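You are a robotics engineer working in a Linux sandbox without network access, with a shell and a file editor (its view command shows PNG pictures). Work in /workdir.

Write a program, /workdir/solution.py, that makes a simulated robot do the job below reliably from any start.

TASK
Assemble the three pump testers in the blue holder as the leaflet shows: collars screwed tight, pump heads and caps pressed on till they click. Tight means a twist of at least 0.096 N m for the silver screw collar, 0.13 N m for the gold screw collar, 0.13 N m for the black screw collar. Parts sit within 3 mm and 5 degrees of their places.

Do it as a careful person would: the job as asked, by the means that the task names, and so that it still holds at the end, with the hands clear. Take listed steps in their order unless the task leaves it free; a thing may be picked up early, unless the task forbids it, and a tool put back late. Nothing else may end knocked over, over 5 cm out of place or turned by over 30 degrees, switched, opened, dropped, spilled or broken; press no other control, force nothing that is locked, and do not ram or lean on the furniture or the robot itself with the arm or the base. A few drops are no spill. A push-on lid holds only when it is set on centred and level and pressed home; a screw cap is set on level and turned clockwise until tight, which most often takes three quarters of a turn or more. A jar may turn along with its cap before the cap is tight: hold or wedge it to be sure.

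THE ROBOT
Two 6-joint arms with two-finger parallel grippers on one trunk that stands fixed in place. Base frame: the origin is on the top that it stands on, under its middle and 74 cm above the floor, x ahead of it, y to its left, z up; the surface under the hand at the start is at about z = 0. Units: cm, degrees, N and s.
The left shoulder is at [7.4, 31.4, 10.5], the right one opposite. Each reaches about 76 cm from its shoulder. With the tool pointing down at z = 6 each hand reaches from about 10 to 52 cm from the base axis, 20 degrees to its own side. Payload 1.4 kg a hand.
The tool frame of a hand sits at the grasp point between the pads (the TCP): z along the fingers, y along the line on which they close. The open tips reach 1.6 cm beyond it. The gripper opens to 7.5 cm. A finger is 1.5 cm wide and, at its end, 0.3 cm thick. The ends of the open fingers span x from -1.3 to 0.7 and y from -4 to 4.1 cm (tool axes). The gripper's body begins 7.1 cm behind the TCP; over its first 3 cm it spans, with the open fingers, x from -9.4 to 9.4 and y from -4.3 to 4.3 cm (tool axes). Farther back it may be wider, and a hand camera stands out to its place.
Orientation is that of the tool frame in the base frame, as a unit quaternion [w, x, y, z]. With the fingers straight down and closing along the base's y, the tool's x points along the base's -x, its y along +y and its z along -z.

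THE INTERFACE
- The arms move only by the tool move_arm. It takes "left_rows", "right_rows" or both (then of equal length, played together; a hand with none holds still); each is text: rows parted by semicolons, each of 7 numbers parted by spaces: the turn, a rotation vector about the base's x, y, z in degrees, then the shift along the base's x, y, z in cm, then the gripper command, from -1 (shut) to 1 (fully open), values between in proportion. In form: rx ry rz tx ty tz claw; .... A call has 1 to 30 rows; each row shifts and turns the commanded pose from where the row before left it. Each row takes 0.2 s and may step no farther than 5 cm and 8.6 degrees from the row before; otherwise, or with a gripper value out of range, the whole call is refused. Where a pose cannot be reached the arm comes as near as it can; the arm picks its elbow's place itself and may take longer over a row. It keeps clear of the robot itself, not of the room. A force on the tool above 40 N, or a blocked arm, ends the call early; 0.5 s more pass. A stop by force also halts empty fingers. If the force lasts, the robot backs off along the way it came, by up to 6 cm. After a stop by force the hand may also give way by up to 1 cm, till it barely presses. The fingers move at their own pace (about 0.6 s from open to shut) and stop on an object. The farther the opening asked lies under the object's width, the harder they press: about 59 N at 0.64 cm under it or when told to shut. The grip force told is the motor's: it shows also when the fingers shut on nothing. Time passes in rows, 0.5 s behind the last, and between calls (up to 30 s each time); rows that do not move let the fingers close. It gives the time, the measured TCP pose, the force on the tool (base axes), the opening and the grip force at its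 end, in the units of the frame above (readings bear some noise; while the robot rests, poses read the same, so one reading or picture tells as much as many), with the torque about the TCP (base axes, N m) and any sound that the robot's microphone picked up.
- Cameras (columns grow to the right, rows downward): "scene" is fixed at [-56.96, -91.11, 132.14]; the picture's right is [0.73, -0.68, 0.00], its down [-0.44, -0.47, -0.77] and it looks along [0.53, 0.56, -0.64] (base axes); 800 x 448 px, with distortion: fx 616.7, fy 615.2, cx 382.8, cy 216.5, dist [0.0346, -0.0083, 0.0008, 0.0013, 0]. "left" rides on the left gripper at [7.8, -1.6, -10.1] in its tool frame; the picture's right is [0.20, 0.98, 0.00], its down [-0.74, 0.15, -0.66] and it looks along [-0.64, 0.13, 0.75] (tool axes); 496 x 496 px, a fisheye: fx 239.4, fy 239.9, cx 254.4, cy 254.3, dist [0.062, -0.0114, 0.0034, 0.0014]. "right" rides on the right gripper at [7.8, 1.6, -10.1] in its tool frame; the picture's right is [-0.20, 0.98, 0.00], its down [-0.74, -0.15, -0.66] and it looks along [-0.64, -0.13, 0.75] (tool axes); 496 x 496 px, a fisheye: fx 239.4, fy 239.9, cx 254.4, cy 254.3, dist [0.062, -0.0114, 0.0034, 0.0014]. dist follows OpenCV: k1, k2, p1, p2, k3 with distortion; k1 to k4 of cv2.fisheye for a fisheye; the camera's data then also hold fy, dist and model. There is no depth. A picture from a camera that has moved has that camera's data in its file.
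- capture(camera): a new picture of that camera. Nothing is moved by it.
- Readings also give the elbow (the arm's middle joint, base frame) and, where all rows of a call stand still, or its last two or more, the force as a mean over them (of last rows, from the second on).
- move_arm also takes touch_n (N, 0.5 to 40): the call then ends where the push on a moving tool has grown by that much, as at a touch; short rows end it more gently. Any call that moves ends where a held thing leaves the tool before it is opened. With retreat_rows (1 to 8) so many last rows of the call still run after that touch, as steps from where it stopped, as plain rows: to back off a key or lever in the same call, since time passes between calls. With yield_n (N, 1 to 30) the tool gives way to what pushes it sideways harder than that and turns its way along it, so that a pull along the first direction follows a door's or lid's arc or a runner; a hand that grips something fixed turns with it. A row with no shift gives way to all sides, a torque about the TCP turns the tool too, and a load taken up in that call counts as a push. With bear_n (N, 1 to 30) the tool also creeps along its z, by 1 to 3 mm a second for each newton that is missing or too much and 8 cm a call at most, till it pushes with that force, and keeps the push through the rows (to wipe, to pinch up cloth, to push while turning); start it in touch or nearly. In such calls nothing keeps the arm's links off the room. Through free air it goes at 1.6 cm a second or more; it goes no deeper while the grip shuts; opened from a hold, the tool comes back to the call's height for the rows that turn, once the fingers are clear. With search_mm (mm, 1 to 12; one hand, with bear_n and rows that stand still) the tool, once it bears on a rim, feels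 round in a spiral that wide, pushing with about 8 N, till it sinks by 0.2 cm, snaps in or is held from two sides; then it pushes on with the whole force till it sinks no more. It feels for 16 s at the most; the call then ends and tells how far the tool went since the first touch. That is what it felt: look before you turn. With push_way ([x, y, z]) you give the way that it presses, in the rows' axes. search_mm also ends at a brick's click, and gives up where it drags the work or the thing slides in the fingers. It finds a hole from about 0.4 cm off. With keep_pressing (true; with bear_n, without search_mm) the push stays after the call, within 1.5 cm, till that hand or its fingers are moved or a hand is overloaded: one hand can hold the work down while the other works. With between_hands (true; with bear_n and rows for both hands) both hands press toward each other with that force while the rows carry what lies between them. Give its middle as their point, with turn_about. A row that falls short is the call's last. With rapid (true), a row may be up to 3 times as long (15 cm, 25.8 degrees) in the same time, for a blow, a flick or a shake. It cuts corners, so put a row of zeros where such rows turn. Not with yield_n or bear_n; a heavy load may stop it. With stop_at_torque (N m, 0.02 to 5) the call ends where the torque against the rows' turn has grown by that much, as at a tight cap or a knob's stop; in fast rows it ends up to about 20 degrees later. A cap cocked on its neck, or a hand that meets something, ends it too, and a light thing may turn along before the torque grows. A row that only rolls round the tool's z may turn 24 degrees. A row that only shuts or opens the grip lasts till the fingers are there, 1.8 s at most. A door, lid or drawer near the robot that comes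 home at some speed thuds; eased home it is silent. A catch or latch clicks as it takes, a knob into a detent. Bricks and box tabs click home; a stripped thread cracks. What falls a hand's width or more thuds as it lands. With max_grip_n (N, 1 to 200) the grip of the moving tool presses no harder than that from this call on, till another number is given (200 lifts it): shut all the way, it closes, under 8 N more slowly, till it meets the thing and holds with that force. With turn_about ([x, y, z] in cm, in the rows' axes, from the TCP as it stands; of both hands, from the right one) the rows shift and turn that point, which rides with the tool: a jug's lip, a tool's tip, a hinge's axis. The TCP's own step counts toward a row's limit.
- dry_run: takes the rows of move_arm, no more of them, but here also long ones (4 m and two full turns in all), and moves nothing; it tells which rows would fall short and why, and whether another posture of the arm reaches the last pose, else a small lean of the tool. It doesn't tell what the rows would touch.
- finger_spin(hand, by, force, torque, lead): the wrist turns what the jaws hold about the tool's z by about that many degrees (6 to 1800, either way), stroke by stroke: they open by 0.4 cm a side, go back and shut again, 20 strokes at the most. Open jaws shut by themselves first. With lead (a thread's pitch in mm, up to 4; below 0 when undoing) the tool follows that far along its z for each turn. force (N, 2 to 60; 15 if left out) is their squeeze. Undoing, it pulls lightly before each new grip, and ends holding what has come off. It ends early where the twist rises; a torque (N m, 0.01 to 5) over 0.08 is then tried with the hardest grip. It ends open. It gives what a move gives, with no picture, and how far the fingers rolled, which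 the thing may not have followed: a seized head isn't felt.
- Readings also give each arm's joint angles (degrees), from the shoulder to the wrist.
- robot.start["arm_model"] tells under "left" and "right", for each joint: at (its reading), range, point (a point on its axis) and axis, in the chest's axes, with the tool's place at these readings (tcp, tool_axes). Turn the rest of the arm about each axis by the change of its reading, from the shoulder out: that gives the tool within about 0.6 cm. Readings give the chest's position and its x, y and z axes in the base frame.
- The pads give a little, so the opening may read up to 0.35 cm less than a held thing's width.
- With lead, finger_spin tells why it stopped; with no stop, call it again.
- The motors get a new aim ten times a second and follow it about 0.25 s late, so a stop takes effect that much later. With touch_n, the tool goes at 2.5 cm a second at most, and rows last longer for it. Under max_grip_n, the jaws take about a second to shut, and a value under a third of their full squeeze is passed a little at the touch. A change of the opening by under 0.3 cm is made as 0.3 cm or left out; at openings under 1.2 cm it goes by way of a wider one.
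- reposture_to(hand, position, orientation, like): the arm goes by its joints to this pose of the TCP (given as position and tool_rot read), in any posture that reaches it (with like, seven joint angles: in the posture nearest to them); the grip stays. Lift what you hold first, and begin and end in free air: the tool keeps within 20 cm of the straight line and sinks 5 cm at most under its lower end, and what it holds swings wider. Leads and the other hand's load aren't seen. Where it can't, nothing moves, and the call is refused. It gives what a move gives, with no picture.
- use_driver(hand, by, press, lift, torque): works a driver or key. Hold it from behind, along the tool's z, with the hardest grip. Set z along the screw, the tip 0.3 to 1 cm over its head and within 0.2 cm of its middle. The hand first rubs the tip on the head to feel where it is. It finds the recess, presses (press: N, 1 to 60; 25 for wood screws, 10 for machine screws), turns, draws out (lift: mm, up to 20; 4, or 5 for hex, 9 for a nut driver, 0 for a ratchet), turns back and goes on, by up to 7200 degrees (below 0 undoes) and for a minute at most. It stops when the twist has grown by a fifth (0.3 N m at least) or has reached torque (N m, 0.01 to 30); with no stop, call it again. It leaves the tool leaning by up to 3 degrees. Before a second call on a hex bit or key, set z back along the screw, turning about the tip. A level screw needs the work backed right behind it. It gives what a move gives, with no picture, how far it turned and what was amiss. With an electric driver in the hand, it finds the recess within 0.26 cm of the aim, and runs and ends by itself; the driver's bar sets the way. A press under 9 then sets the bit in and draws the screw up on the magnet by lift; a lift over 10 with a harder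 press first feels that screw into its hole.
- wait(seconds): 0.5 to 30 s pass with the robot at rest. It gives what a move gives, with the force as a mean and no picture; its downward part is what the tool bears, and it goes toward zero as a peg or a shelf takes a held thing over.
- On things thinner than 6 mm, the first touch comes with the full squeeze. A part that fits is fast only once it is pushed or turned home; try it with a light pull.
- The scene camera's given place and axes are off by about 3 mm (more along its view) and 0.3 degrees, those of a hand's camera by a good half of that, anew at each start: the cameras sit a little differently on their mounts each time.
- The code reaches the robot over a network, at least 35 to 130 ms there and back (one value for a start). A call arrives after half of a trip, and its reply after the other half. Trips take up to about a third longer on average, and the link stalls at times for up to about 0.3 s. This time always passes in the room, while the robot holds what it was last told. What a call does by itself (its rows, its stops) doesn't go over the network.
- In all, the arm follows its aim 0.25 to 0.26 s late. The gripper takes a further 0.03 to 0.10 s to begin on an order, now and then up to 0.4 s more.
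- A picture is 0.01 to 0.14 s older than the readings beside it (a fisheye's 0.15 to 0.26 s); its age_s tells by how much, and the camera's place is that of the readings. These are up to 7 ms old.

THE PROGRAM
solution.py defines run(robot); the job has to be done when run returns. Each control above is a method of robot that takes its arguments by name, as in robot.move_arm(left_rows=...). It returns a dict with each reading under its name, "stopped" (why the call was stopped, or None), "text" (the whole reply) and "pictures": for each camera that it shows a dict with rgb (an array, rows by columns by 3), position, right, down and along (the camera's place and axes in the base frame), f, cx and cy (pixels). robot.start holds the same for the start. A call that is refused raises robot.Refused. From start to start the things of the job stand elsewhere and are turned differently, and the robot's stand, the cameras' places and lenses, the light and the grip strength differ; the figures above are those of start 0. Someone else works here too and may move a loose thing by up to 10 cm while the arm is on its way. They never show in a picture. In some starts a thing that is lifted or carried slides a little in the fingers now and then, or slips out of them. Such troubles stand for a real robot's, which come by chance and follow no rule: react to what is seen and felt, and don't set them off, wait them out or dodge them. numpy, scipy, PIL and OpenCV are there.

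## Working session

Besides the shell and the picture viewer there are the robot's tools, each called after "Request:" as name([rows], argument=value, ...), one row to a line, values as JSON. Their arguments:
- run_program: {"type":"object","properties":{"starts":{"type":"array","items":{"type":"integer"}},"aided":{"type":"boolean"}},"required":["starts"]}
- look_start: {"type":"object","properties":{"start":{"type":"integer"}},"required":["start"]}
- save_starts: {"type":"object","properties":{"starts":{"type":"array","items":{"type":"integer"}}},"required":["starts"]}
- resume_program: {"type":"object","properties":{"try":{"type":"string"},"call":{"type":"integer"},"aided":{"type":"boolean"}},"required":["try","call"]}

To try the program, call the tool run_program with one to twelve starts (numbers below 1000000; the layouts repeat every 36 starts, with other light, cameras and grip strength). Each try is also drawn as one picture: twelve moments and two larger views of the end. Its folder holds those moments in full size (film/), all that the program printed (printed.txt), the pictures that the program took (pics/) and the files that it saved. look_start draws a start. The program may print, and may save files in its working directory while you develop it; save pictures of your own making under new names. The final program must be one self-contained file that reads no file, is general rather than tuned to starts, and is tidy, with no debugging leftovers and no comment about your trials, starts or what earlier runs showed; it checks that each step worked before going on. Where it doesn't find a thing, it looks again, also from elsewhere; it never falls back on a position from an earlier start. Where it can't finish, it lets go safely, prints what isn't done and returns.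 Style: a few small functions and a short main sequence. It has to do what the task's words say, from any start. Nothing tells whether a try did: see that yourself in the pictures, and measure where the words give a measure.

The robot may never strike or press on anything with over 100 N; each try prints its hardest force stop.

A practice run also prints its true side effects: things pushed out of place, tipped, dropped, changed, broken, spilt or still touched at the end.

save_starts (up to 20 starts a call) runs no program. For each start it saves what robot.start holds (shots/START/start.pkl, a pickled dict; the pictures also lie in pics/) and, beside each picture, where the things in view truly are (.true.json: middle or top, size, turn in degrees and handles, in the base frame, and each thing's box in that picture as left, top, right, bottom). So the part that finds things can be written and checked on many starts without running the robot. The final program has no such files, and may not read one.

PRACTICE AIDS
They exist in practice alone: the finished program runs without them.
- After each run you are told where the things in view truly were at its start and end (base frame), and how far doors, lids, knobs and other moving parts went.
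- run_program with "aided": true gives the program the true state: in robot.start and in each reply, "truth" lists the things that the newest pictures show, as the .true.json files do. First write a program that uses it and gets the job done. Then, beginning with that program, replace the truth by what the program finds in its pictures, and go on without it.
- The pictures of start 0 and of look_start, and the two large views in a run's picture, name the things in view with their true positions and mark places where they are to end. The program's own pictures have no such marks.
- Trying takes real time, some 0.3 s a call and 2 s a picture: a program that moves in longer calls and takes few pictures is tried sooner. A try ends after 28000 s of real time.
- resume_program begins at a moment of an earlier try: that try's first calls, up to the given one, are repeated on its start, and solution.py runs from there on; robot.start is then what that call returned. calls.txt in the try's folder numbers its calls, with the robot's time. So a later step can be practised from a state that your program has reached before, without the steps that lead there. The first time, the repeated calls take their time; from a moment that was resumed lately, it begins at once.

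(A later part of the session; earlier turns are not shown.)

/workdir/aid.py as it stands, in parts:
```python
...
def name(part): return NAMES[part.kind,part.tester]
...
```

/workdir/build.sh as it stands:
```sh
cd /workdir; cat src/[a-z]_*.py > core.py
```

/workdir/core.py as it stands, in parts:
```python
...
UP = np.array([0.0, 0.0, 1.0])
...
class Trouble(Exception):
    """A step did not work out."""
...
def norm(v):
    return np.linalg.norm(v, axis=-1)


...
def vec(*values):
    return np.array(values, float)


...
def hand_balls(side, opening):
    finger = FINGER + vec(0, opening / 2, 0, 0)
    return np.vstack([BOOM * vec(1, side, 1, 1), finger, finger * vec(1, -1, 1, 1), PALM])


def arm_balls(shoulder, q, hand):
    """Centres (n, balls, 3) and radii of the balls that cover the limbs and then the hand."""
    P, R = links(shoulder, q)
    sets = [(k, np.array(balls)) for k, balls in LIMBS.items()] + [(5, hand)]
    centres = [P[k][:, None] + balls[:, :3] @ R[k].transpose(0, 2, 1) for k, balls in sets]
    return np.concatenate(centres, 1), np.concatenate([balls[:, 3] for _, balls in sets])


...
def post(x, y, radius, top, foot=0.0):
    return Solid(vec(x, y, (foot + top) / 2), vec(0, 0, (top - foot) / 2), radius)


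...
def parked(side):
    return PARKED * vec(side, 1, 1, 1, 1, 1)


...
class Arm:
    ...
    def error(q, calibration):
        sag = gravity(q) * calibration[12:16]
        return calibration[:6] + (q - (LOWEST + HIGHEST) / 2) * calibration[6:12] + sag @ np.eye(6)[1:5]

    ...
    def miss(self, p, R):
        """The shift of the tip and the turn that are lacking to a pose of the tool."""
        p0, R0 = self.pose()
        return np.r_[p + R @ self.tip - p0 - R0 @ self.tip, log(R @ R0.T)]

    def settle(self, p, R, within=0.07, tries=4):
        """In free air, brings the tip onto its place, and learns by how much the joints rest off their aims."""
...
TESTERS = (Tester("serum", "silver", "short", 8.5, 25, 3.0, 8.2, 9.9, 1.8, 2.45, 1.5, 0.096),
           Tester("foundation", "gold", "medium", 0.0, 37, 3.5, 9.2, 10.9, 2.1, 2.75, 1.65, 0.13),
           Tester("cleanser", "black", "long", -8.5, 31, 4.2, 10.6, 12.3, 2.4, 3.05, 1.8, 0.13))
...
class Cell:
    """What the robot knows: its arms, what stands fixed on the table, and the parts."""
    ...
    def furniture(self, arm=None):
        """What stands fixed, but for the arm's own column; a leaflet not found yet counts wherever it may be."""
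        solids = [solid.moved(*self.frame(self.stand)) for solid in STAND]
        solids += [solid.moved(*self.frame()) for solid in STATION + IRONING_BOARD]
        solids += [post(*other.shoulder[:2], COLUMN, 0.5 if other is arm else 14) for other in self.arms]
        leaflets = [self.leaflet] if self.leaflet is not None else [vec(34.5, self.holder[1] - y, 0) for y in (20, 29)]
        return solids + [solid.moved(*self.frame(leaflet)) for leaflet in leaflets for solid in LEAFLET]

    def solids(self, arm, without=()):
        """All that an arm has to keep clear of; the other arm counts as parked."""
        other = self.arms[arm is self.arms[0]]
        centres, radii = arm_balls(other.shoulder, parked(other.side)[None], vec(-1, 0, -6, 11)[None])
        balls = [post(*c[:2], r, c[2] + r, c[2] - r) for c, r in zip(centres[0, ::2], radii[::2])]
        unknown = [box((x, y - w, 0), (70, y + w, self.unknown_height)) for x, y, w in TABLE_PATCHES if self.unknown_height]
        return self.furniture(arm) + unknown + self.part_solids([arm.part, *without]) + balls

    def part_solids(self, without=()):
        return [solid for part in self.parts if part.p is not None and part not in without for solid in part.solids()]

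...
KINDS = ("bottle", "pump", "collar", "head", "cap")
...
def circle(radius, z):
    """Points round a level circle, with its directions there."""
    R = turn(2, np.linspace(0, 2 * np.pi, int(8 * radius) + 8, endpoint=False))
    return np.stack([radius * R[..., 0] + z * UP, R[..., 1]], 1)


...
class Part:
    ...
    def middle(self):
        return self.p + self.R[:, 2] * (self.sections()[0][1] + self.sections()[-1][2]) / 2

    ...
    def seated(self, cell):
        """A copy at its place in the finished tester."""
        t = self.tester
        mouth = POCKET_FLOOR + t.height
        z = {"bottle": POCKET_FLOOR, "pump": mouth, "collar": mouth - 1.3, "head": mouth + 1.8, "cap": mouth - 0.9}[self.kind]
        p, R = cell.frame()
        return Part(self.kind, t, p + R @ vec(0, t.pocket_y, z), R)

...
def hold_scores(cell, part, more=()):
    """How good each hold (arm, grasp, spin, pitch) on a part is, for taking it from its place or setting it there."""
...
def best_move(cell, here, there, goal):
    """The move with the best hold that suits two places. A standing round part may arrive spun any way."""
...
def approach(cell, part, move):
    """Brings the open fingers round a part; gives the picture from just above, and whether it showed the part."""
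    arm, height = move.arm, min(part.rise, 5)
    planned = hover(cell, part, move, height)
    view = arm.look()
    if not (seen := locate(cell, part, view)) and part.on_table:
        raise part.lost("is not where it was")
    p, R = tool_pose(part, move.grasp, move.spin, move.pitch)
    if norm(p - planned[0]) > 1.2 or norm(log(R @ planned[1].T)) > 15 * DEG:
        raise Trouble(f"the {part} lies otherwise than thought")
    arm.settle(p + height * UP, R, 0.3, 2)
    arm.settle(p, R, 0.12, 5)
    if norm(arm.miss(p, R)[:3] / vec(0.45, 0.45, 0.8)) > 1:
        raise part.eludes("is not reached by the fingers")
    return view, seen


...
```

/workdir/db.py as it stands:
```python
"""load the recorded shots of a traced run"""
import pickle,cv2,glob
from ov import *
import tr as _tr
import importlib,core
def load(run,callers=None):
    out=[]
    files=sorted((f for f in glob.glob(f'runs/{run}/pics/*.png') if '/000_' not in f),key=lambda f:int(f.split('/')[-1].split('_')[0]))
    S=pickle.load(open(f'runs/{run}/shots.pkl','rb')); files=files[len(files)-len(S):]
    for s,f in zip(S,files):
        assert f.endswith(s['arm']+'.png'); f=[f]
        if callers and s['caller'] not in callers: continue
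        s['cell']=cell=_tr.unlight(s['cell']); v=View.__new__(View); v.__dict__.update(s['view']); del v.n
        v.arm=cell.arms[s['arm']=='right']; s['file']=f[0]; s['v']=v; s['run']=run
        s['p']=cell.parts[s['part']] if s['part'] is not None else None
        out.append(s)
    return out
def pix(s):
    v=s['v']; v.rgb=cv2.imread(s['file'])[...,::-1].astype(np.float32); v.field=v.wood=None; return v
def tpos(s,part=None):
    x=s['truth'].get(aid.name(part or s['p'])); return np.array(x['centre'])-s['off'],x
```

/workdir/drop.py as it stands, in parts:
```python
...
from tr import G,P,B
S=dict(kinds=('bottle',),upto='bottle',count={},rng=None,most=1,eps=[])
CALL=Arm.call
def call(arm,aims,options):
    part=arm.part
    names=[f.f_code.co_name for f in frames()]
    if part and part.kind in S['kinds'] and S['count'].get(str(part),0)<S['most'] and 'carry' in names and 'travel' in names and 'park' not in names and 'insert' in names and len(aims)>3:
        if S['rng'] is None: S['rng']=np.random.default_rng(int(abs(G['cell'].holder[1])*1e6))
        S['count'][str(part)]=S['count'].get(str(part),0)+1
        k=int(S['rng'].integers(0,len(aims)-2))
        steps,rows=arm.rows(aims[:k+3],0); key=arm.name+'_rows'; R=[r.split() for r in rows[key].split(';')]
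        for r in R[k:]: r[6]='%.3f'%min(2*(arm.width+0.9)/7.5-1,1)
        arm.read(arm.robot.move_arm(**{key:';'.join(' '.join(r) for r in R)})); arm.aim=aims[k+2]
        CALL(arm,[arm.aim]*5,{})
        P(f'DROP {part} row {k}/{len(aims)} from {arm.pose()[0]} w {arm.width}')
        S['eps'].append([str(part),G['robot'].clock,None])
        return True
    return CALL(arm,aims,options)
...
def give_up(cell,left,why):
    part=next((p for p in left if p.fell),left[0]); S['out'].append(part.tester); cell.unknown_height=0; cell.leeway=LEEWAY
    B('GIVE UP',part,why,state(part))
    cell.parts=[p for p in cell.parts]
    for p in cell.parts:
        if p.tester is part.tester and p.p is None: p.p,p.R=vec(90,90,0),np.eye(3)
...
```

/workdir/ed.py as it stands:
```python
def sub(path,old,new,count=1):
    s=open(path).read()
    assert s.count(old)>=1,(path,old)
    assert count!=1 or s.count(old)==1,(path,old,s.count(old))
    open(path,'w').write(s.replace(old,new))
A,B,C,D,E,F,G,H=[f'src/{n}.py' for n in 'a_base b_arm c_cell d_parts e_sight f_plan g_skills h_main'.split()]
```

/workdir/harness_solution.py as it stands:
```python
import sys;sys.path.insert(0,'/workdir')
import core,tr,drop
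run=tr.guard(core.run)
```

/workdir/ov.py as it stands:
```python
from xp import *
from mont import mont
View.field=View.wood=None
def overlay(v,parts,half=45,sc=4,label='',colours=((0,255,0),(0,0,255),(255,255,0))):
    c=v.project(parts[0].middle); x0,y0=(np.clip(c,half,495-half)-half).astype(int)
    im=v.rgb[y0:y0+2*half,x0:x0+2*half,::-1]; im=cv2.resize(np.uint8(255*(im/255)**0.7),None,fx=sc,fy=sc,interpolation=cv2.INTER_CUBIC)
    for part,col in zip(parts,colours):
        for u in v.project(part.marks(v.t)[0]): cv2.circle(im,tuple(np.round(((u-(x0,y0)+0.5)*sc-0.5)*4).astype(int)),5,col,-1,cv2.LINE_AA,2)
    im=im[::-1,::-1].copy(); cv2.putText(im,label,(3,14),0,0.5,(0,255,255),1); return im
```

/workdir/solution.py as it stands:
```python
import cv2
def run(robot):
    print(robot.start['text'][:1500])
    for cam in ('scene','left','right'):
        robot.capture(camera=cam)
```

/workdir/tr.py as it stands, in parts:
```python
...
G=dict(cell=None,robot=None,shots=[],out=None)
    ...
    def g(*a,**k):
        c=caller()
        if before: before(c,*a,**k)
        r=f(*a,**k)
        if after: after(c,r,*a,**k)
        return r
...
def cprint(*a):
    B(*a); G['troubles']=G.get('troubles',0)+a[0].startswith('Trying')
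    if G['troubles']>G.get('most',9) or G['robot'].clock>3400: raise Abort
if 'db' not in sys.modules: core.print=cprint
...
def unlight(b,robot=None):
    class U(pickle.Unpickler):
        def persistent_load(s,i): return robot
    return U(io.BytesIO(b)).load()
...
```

Request:
resume_program(try="045_start172", call=399, aided=true)

```text
start 172: the program ran to its end; ended at 634 s after 3 calls; force stops 0; side effects: pt cover cleanser on the floor; pt bottle cleanser is still touched; picture: runs/046_start172/film.png
truly, at the start (base frame, cm): serum tester bottle middle [16.4, 2.2, 4.1], turned 75.0 degrees; short dip tube pump middle [38.0, 33.0, 8.5], turned -90.0 degrees; foundation tester bottle middle [37.0, -34.0, 4.6], turned -27.0 degrees; medium dip tube pump middle [38.0, 45.0, 8.0], turned -90.0 degrees; cleanser tester bottle middle [8.7, -10.4, 5.3], turned -97.0 degrees; long dip tube pump middle [38.0, 39.0, 7.3], turned -90.0 degrees; silver screw collar middle [28.1, -11.1, 0.9], turned -27.0 degrees; silver pump head middle [14.1, 32.3, 0.8], turned 124.0 degrees; silver rimmed cap middle [27.2, 29.3, 1.4], turned -22.0 degrees; gold screw collar middle [23.0, 7.1, 0.9], turned -20.0 degrees; gold pump head middle [22.6, 13.9, 0.8], turned -136.0 degrees; gold rimmed cap middle [13.8, 13.2, 1.6], turned 6.0 degrees; black screw collar middle [28.8, -23.8, 0.9], turned 27.0 degrees; black pump head middle [31.2, 34.6, 0.8], turned 67.0 degrees; black rimmed cap middle [37.9, -21.7, 1.8], turned 25.0 degrees; tester leaflet middle [55.0, -18.0, 13.3], turned -90.0 degrees
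truly, at the end (base frame, cm): serum tester bottle middle [31.6, 16.5, 4.7], turned -90.0 degrees; short dip tube pump middle [38.0, 33.0, 8.5], turned -90.0 degrees; foundation tester bottle middle [31.6, 8.1, 5.2], turned -90.0 degrees; medium dip tube pump middle [38.0, 45.0, 8.0], turned -90.0 degrees; cleanser tester bottle middle [7.9, -10.4, 5.5], turned -97.0 degrees; long dip tube pump middle [38.0, 39.0, 7.3], turned -90.0 degrees; silver screw collar middle [28.1, -11.1, 0.9], turned -27.0 degrees; silver pump head middle [14.1, 32.3, 0.8], turned 124.0 degrees; silver rimmed cap middle [27.2, 29.3, 1.4], turned -22.0 degrees; gold rimmed cap middle [13.8, 13.2, 1.6], turned 6.0 degrees; black screw collar middle [28.8, -23.8, 0.9], turned 27.0 degrees; black pump head middle [31.2, 34.6, 0.8], turned 67.0 degrees
clock: 633.0
left_position: [7.91, -10.56, 11.03]
left_tool_rot: [0.105, 0.722, 0.671, -0.13]
left_contact_force: [1.7, 0.3, 16.4]
left_moment: [0.2, 0.44, -0.03]
left_width: 5.4
left_finger_force: 1.7
left_joint angles: [86.5, 21.7, 0.0, 81.7, 57.8, 86.1, -7.1]
left_elbow: [6.69, 18.3, 35.0]
right_position: [17.9, -46.65, 21.67]
right_tool_rot: [0.338, 0.42, 0.823, -0.176]
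right_contact_force: [1.2, 1.6, 0.3]
right_moment: [-0.06, -0.02, 0.01]
right_width: 4.67
right_finger_force: 0.0
right_joint angles: [-54.1, -42.0, 0.0, 118.1, 59.1, 90.3, -0.2]
right_elbow: [-3.2, -17.31, 30.09]
left joints allow a turn about the tool's z of: [10.0, -130.0]
the left forearm leant on something, up to 9 N
chest position: [0.01, 0.01, 10.5]
chest axes: [[1.0, 0.0, 0.0], [0.0, 1.0, -0.0001], [0.0, 0.0001, 1.0]]
```

```bash
cd /workdir; cp harness_solution.py solution.py; ls runs/046_start172/pics; python3 - <<'EOF'
import cv2,glob,numpy as np
P=sorted(glob.glob('runs/046_start172/pics/*.png'))
s=[p for p in P if 'scene' in p][-1]; l=[p for p in P if 'left' in p][-1]
a=cv2.imread(s); a=cv2.resize(a[0:330,330:800],None,fx=2.2,fy=2.2,interpolation=cv2.INTER_CUBIC); a=np.clip(a*1.6,0,255).astype(np.uint8)
cv2.imwrite('v/lean.png',a)
EOF
```

```text
445_scene.json
445_scene.png
446_left.json
446_left.png
447_right.json
447_right.png
```

View /workdir/v/lean.png

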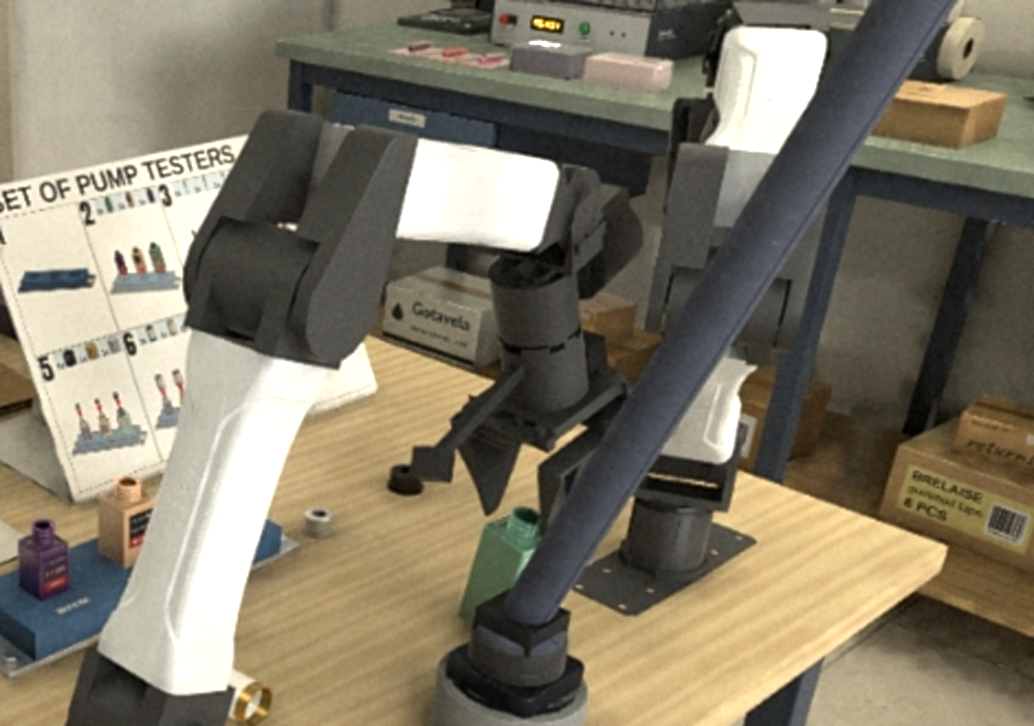

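```bash
cd /workdir; cat > s31.py <<'EOF'
import db,json,cv2
from db import *
np.set_printoptions(precision=2,suppress=True,linewidth=200)
S=db.load('045_start172'); s=[s for s in S if s['n']==395][0]; cell=s['cell']
J=json.load(open('runs/046_start172/pics/445_scene.json')); print(J.keys())
im=cv2.imread('runs/046_start172/pics/445_scene.png'); k=3
im=np.clip(cv2.resize(im,None,fx=k,fy=k,interpolation=cv2.INTER_CUBIC)*1.6,0,255).astype(np.uint8)
R=np.array([J['right'],J['down'],J['along']]).T; t=np.array(J['position'])
def proj(P):
    X=(P-t)@R; u=X[:,:2]/X[:,2:]; r2=(u*u).sum(1)[:,None]; d=J['dist']; u=u*(1+d[0]*r2+d[1]*r2**2)
    return (u*[J['f'],J['fy']]+[J['cx'],J['cy']]+.5)*k,J['f']*k/X[:,2]
for arm,m in zip(cell.arms,([-86.5,21.7,81.7,57.8,93.9,7.1],[-54.1,-42,118.1,59.1,90.3,-.2])):
    m=np.array(m)*DEG; q=m+arm.error(m,arm.calibration)
    c,r=arm_balls(arm.shoulder,q[None],hand_balls(arm.side,5.4)); u,sc=proj(c[0]+s['off'])
    for a,b in zip(u,sc*r): cv2.circle(im,tuple(np.int32(a)),int(b),(0,255,0) if arm.side>0 else (0,0,255),1)
cv2.imwrite('v/lean.png',im[0:300*k,440*k:760*k])
EOF
python3 s31.py
```

```text
dict_keys(['position', 'right', 'down', 'along', 'f', 'cx', 'cy', 'fy', 'dist', 'model', 'age_s'])
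```

View /workdir/v/lean.png

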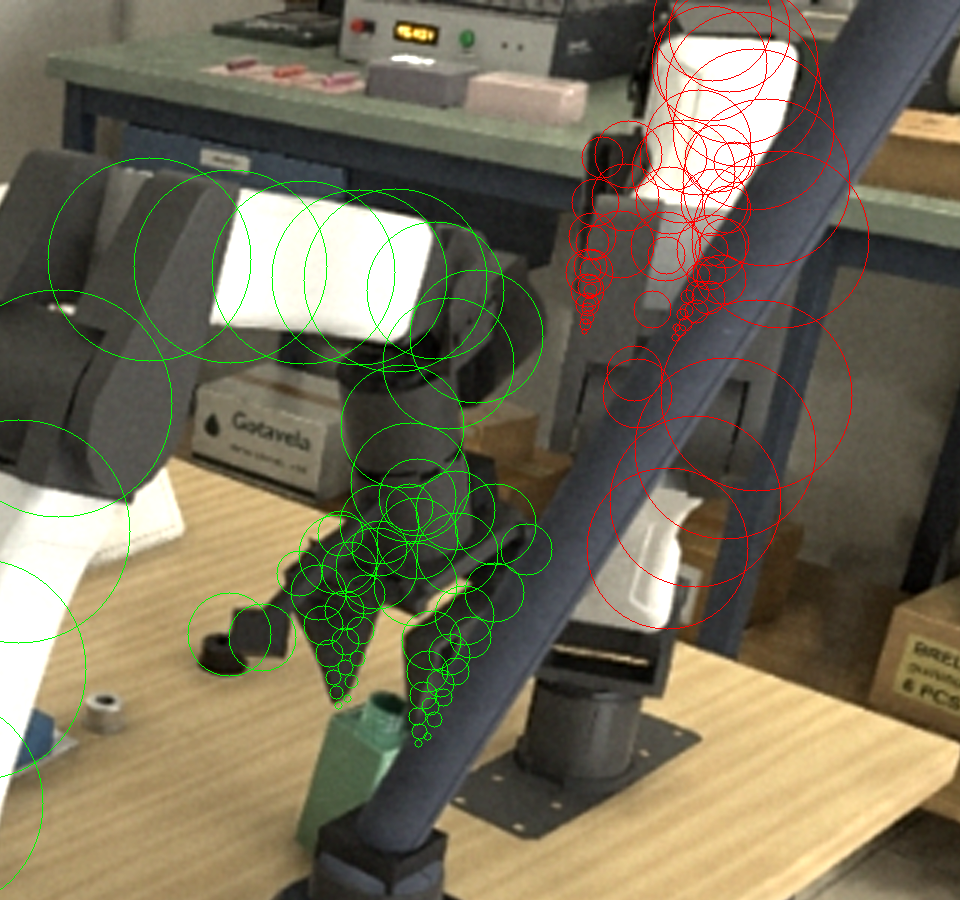

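```bash
cd /workdir; cat > /tmp/e2.py <<'EOF'
from ed import *
sub(C,'''        """All that an arm has to keep clear of; the other arm counts as parked."""''','''        """All that an arm has to keep clear of; the other arm counts as parked, and as thicker than it is."""''')
sub(C,'''vec(-1, 0, -6, 11)[None])
        balls = [post(*c[:2], r, c[2] + r, c[2] - r) for c, r in zip(centres[0, ::2], radii[::2])]''','''vec(-1, 0, -6, 8)[None])
        balls = [post(*c[:2], r, c[2] + r, c[2] - r) for c, r in zip(centres[0, ::2], radii[::2] + 3)]''')
sub(G,'''    arm.settle(p + height * UP, R, 0.3, 2)
    arm.settle(p, R, 0.12, 5)''','''    arm.settle(p + height * UP, R, 0.3, 2)
    if norm(arm.miss(p + height * UP, R)[:3]) > 1.05:
        raise Trouble(f"the hand does not line up over the {part}")
    arm.settle(p, R, 0.12, 5)''')
EOF
PYTHONPATH=/workdir python3 /tmp/e2.py; sh build.sh; cat > s32.py <<'EOF'
# effect of the thicker parked arm on the best direct move of all first picks
import db,glob,dv,tr,pickle
from db import *
import core
np.set_printoptions(precision=2,suppress=True,linewidth=200)
new=Cell.solids
def old(self, arm, without=()):
    other = self.arms[arm is self.arms[0]]
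    centres, radii = arm_balls(other.shoulder, parked(other.side)[None], vec(-1, 0, -6, 11)[None])
    balls = [post(*c[:2], r, c[2] + r, c[2] - r) for c, r in zip(centres[0, ::2], radii[::2])]
    return self.furniture(arm) + self.part_solids([arm.part, *without]) + balls
for d in sorted(glob.glob('runs/045*'))+sorted(glob.glob('runs/044*')):
    try: f=min(glob.glob(d+'/ck_*.pkl'),key=lambda f:int(f.split('_')[-1][:-4]))
    except ValueError: continue
    cell=tr.unlight(dv.load(f)['cell'])
    out=[]
    for part in cell.parts:
        if part.p is None or not part.on_table or abs(part.middle[1])>22 or part.middle[0]>20: continue
        r=[]
        for fn in (old,new):
            Cell.solids=fn; seat=part.seated(cell); h=hold_scores(cell,part); m=best_move(cell,h,hold_scores(cell,seat),seat); r.append((m.arm.name[0],round(m.score,2),round(h.max(),2)))
        if r[0]!=r[1]: out.append((str(part),part.middle[:2],*r))
    print(d,out,flush=True)
EOF
timeout 560 python3 s32.py
```

```text
runs/045_start162 [('serum bottle', array([10.25, -9.33]), ('l', np.float64(0.99), np.float64(1.0)), ('l', np.float64(0.94), np.float64(1.0)))]
runs/045_start163 [('foundation cap', array([14.25, 16.83]), ('r', np.float64(0.47), np.float64(1.0)), ('r', np.float64(0.47), np.float64(0.96)))]
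runs/045_start164 []
runs/045_start165 []
runs/045_start166 []
runs/045_start167 []
runs/045_start168 [('cleanser cap', array([16.75, -6.01]), ('l', np.float64(0.59), np.float64(1.0)), ('l', np.float64(0.52), np.float64(1.0)))]
runs/045_start169 [('serum bottle', array([ 7.5 , -7.55]), ('l', np.float64(0.73), np.float64(1.0)), ('l', np.float64(0.49), np.float64(1.0)))]
runs/045_start170 []
runs/045_start171 []
runs/045_start172 [('cleanser bottle', array([  9.75, -10.72]), ('l', np.float64(0.99), np.float64(1.0)), ('r', np.float64(0.8), np.float64(1.0)))]
runs/045_start173 [('serum cap', array([19.5 , -7.18]), ('l', np.float64(0.72), np.float64(1.0)), ('l', np.float64(0.6), np.float64(1.0)))]
runs/044_start144 [('foundation head', array([14.75, 15.56]), ('l', np.float64(0.82), np.float64(1.0)), ('l', np.float64(0.82), np.float64(0.99)))]
runs/044_start146 []
runs/044_start147 [('cleanser bottle', array([ 14.75, -16.6 ]), ('l', np.float64(0.94), np.float64(1.0)), ('r', np.float64(0.94), np.float64(1.0)))]
runs/044_start149 [('serum head', array([6.75, 8.26]), ('r', np.float64(0.81), np.float64(1.0)), ('r', np.float64(0.71), np.float64(1.0)))]
runs/044_start150 []
runs/044_start152 []
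runs/044_start153 []
runs/044_start155 []
runs/044_start156 []
runs/044_start158 [('foundation cap', array([11.25, 14.69]), ('l', np.float64(0.54), np.float64(0.91)), ('l', np.float64(0.54), np.float64(0.87)))]
runs/044_start159 []
runs/044_start161 []
```

```bash
cd /workdir; for d in runs/0[0-3]* runs/04[0-3]*; do f=$d/printed.txt; [ -f $f ] && grep -H "slipped out" $f | sed 's/runs\///; s/\/printed.txt//' | cut -c1-120; done; echo; grep -h "  SLID" runs/03[5-9]*/trace.txt runs/04[0-3]*/trace.txt | awk '{print $4,$6}' | sort | uniq -c; ls runs | grep -c start; for d in runs/03[5-9]* runs/04[0-2]*; do [ -f $d/printed.txt ] && echo -n "$(basename $d) "; done | wc -w
```

```text
030_start37:[1032 1813] Trying again: the serum cap slipped out of the fingers.
030_start62:[1050 1871] Trying again: the serum cap slipped out of the fingers.
042_start1011:Trying again: the cleanser bottle slipped out of the fingers.
042_start1020:Trying again: the serum bottle slipped out of the fingers.
042_start1022:Trying again: the serum bottle slipped out of the fingers.
042_start1025:Trying again: the serum bottle slipped out of the fingers.

      6 carry bottle
      3 carry cap
      1 feel_in bottle
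      1 feel_in cap
180
63
```

```bash
cd /workdir; python3 - <<'EOF'
from ed import *
sub('drop.py',"S=dict(kinds=('bottle',),upto='bottle',","S=dict(kinds=('pump','collar','head','cap'),upto='cap',only=None,")
sub('drop.py',"    if part and part.kind in S['kinds'] and","    if part and S['only'] is None: g=np.random.default_rng(int(abs(G['cell'].holder[1])*1e6)); S['only']={k:TESTERS[g.integers(3)] for k in KINDS}\n    if part and part.kind in S['kinds'] and part.tester is S['only'][part.kind] and")
sub('drop.py',"part=next((p for p in left if p.fell),left[0])","part=next((p for p in cell.parts if p.p is None),None) or next((p for p in left if p.fell),left[0])")
sub('tr.py',"clock>3400","clock>4600")
EOF
cat solution.py
```

```text
import sys;sys.path.insert(0,'/workdir')
import core,tr,drop
run=tr.guard(core.run)
```

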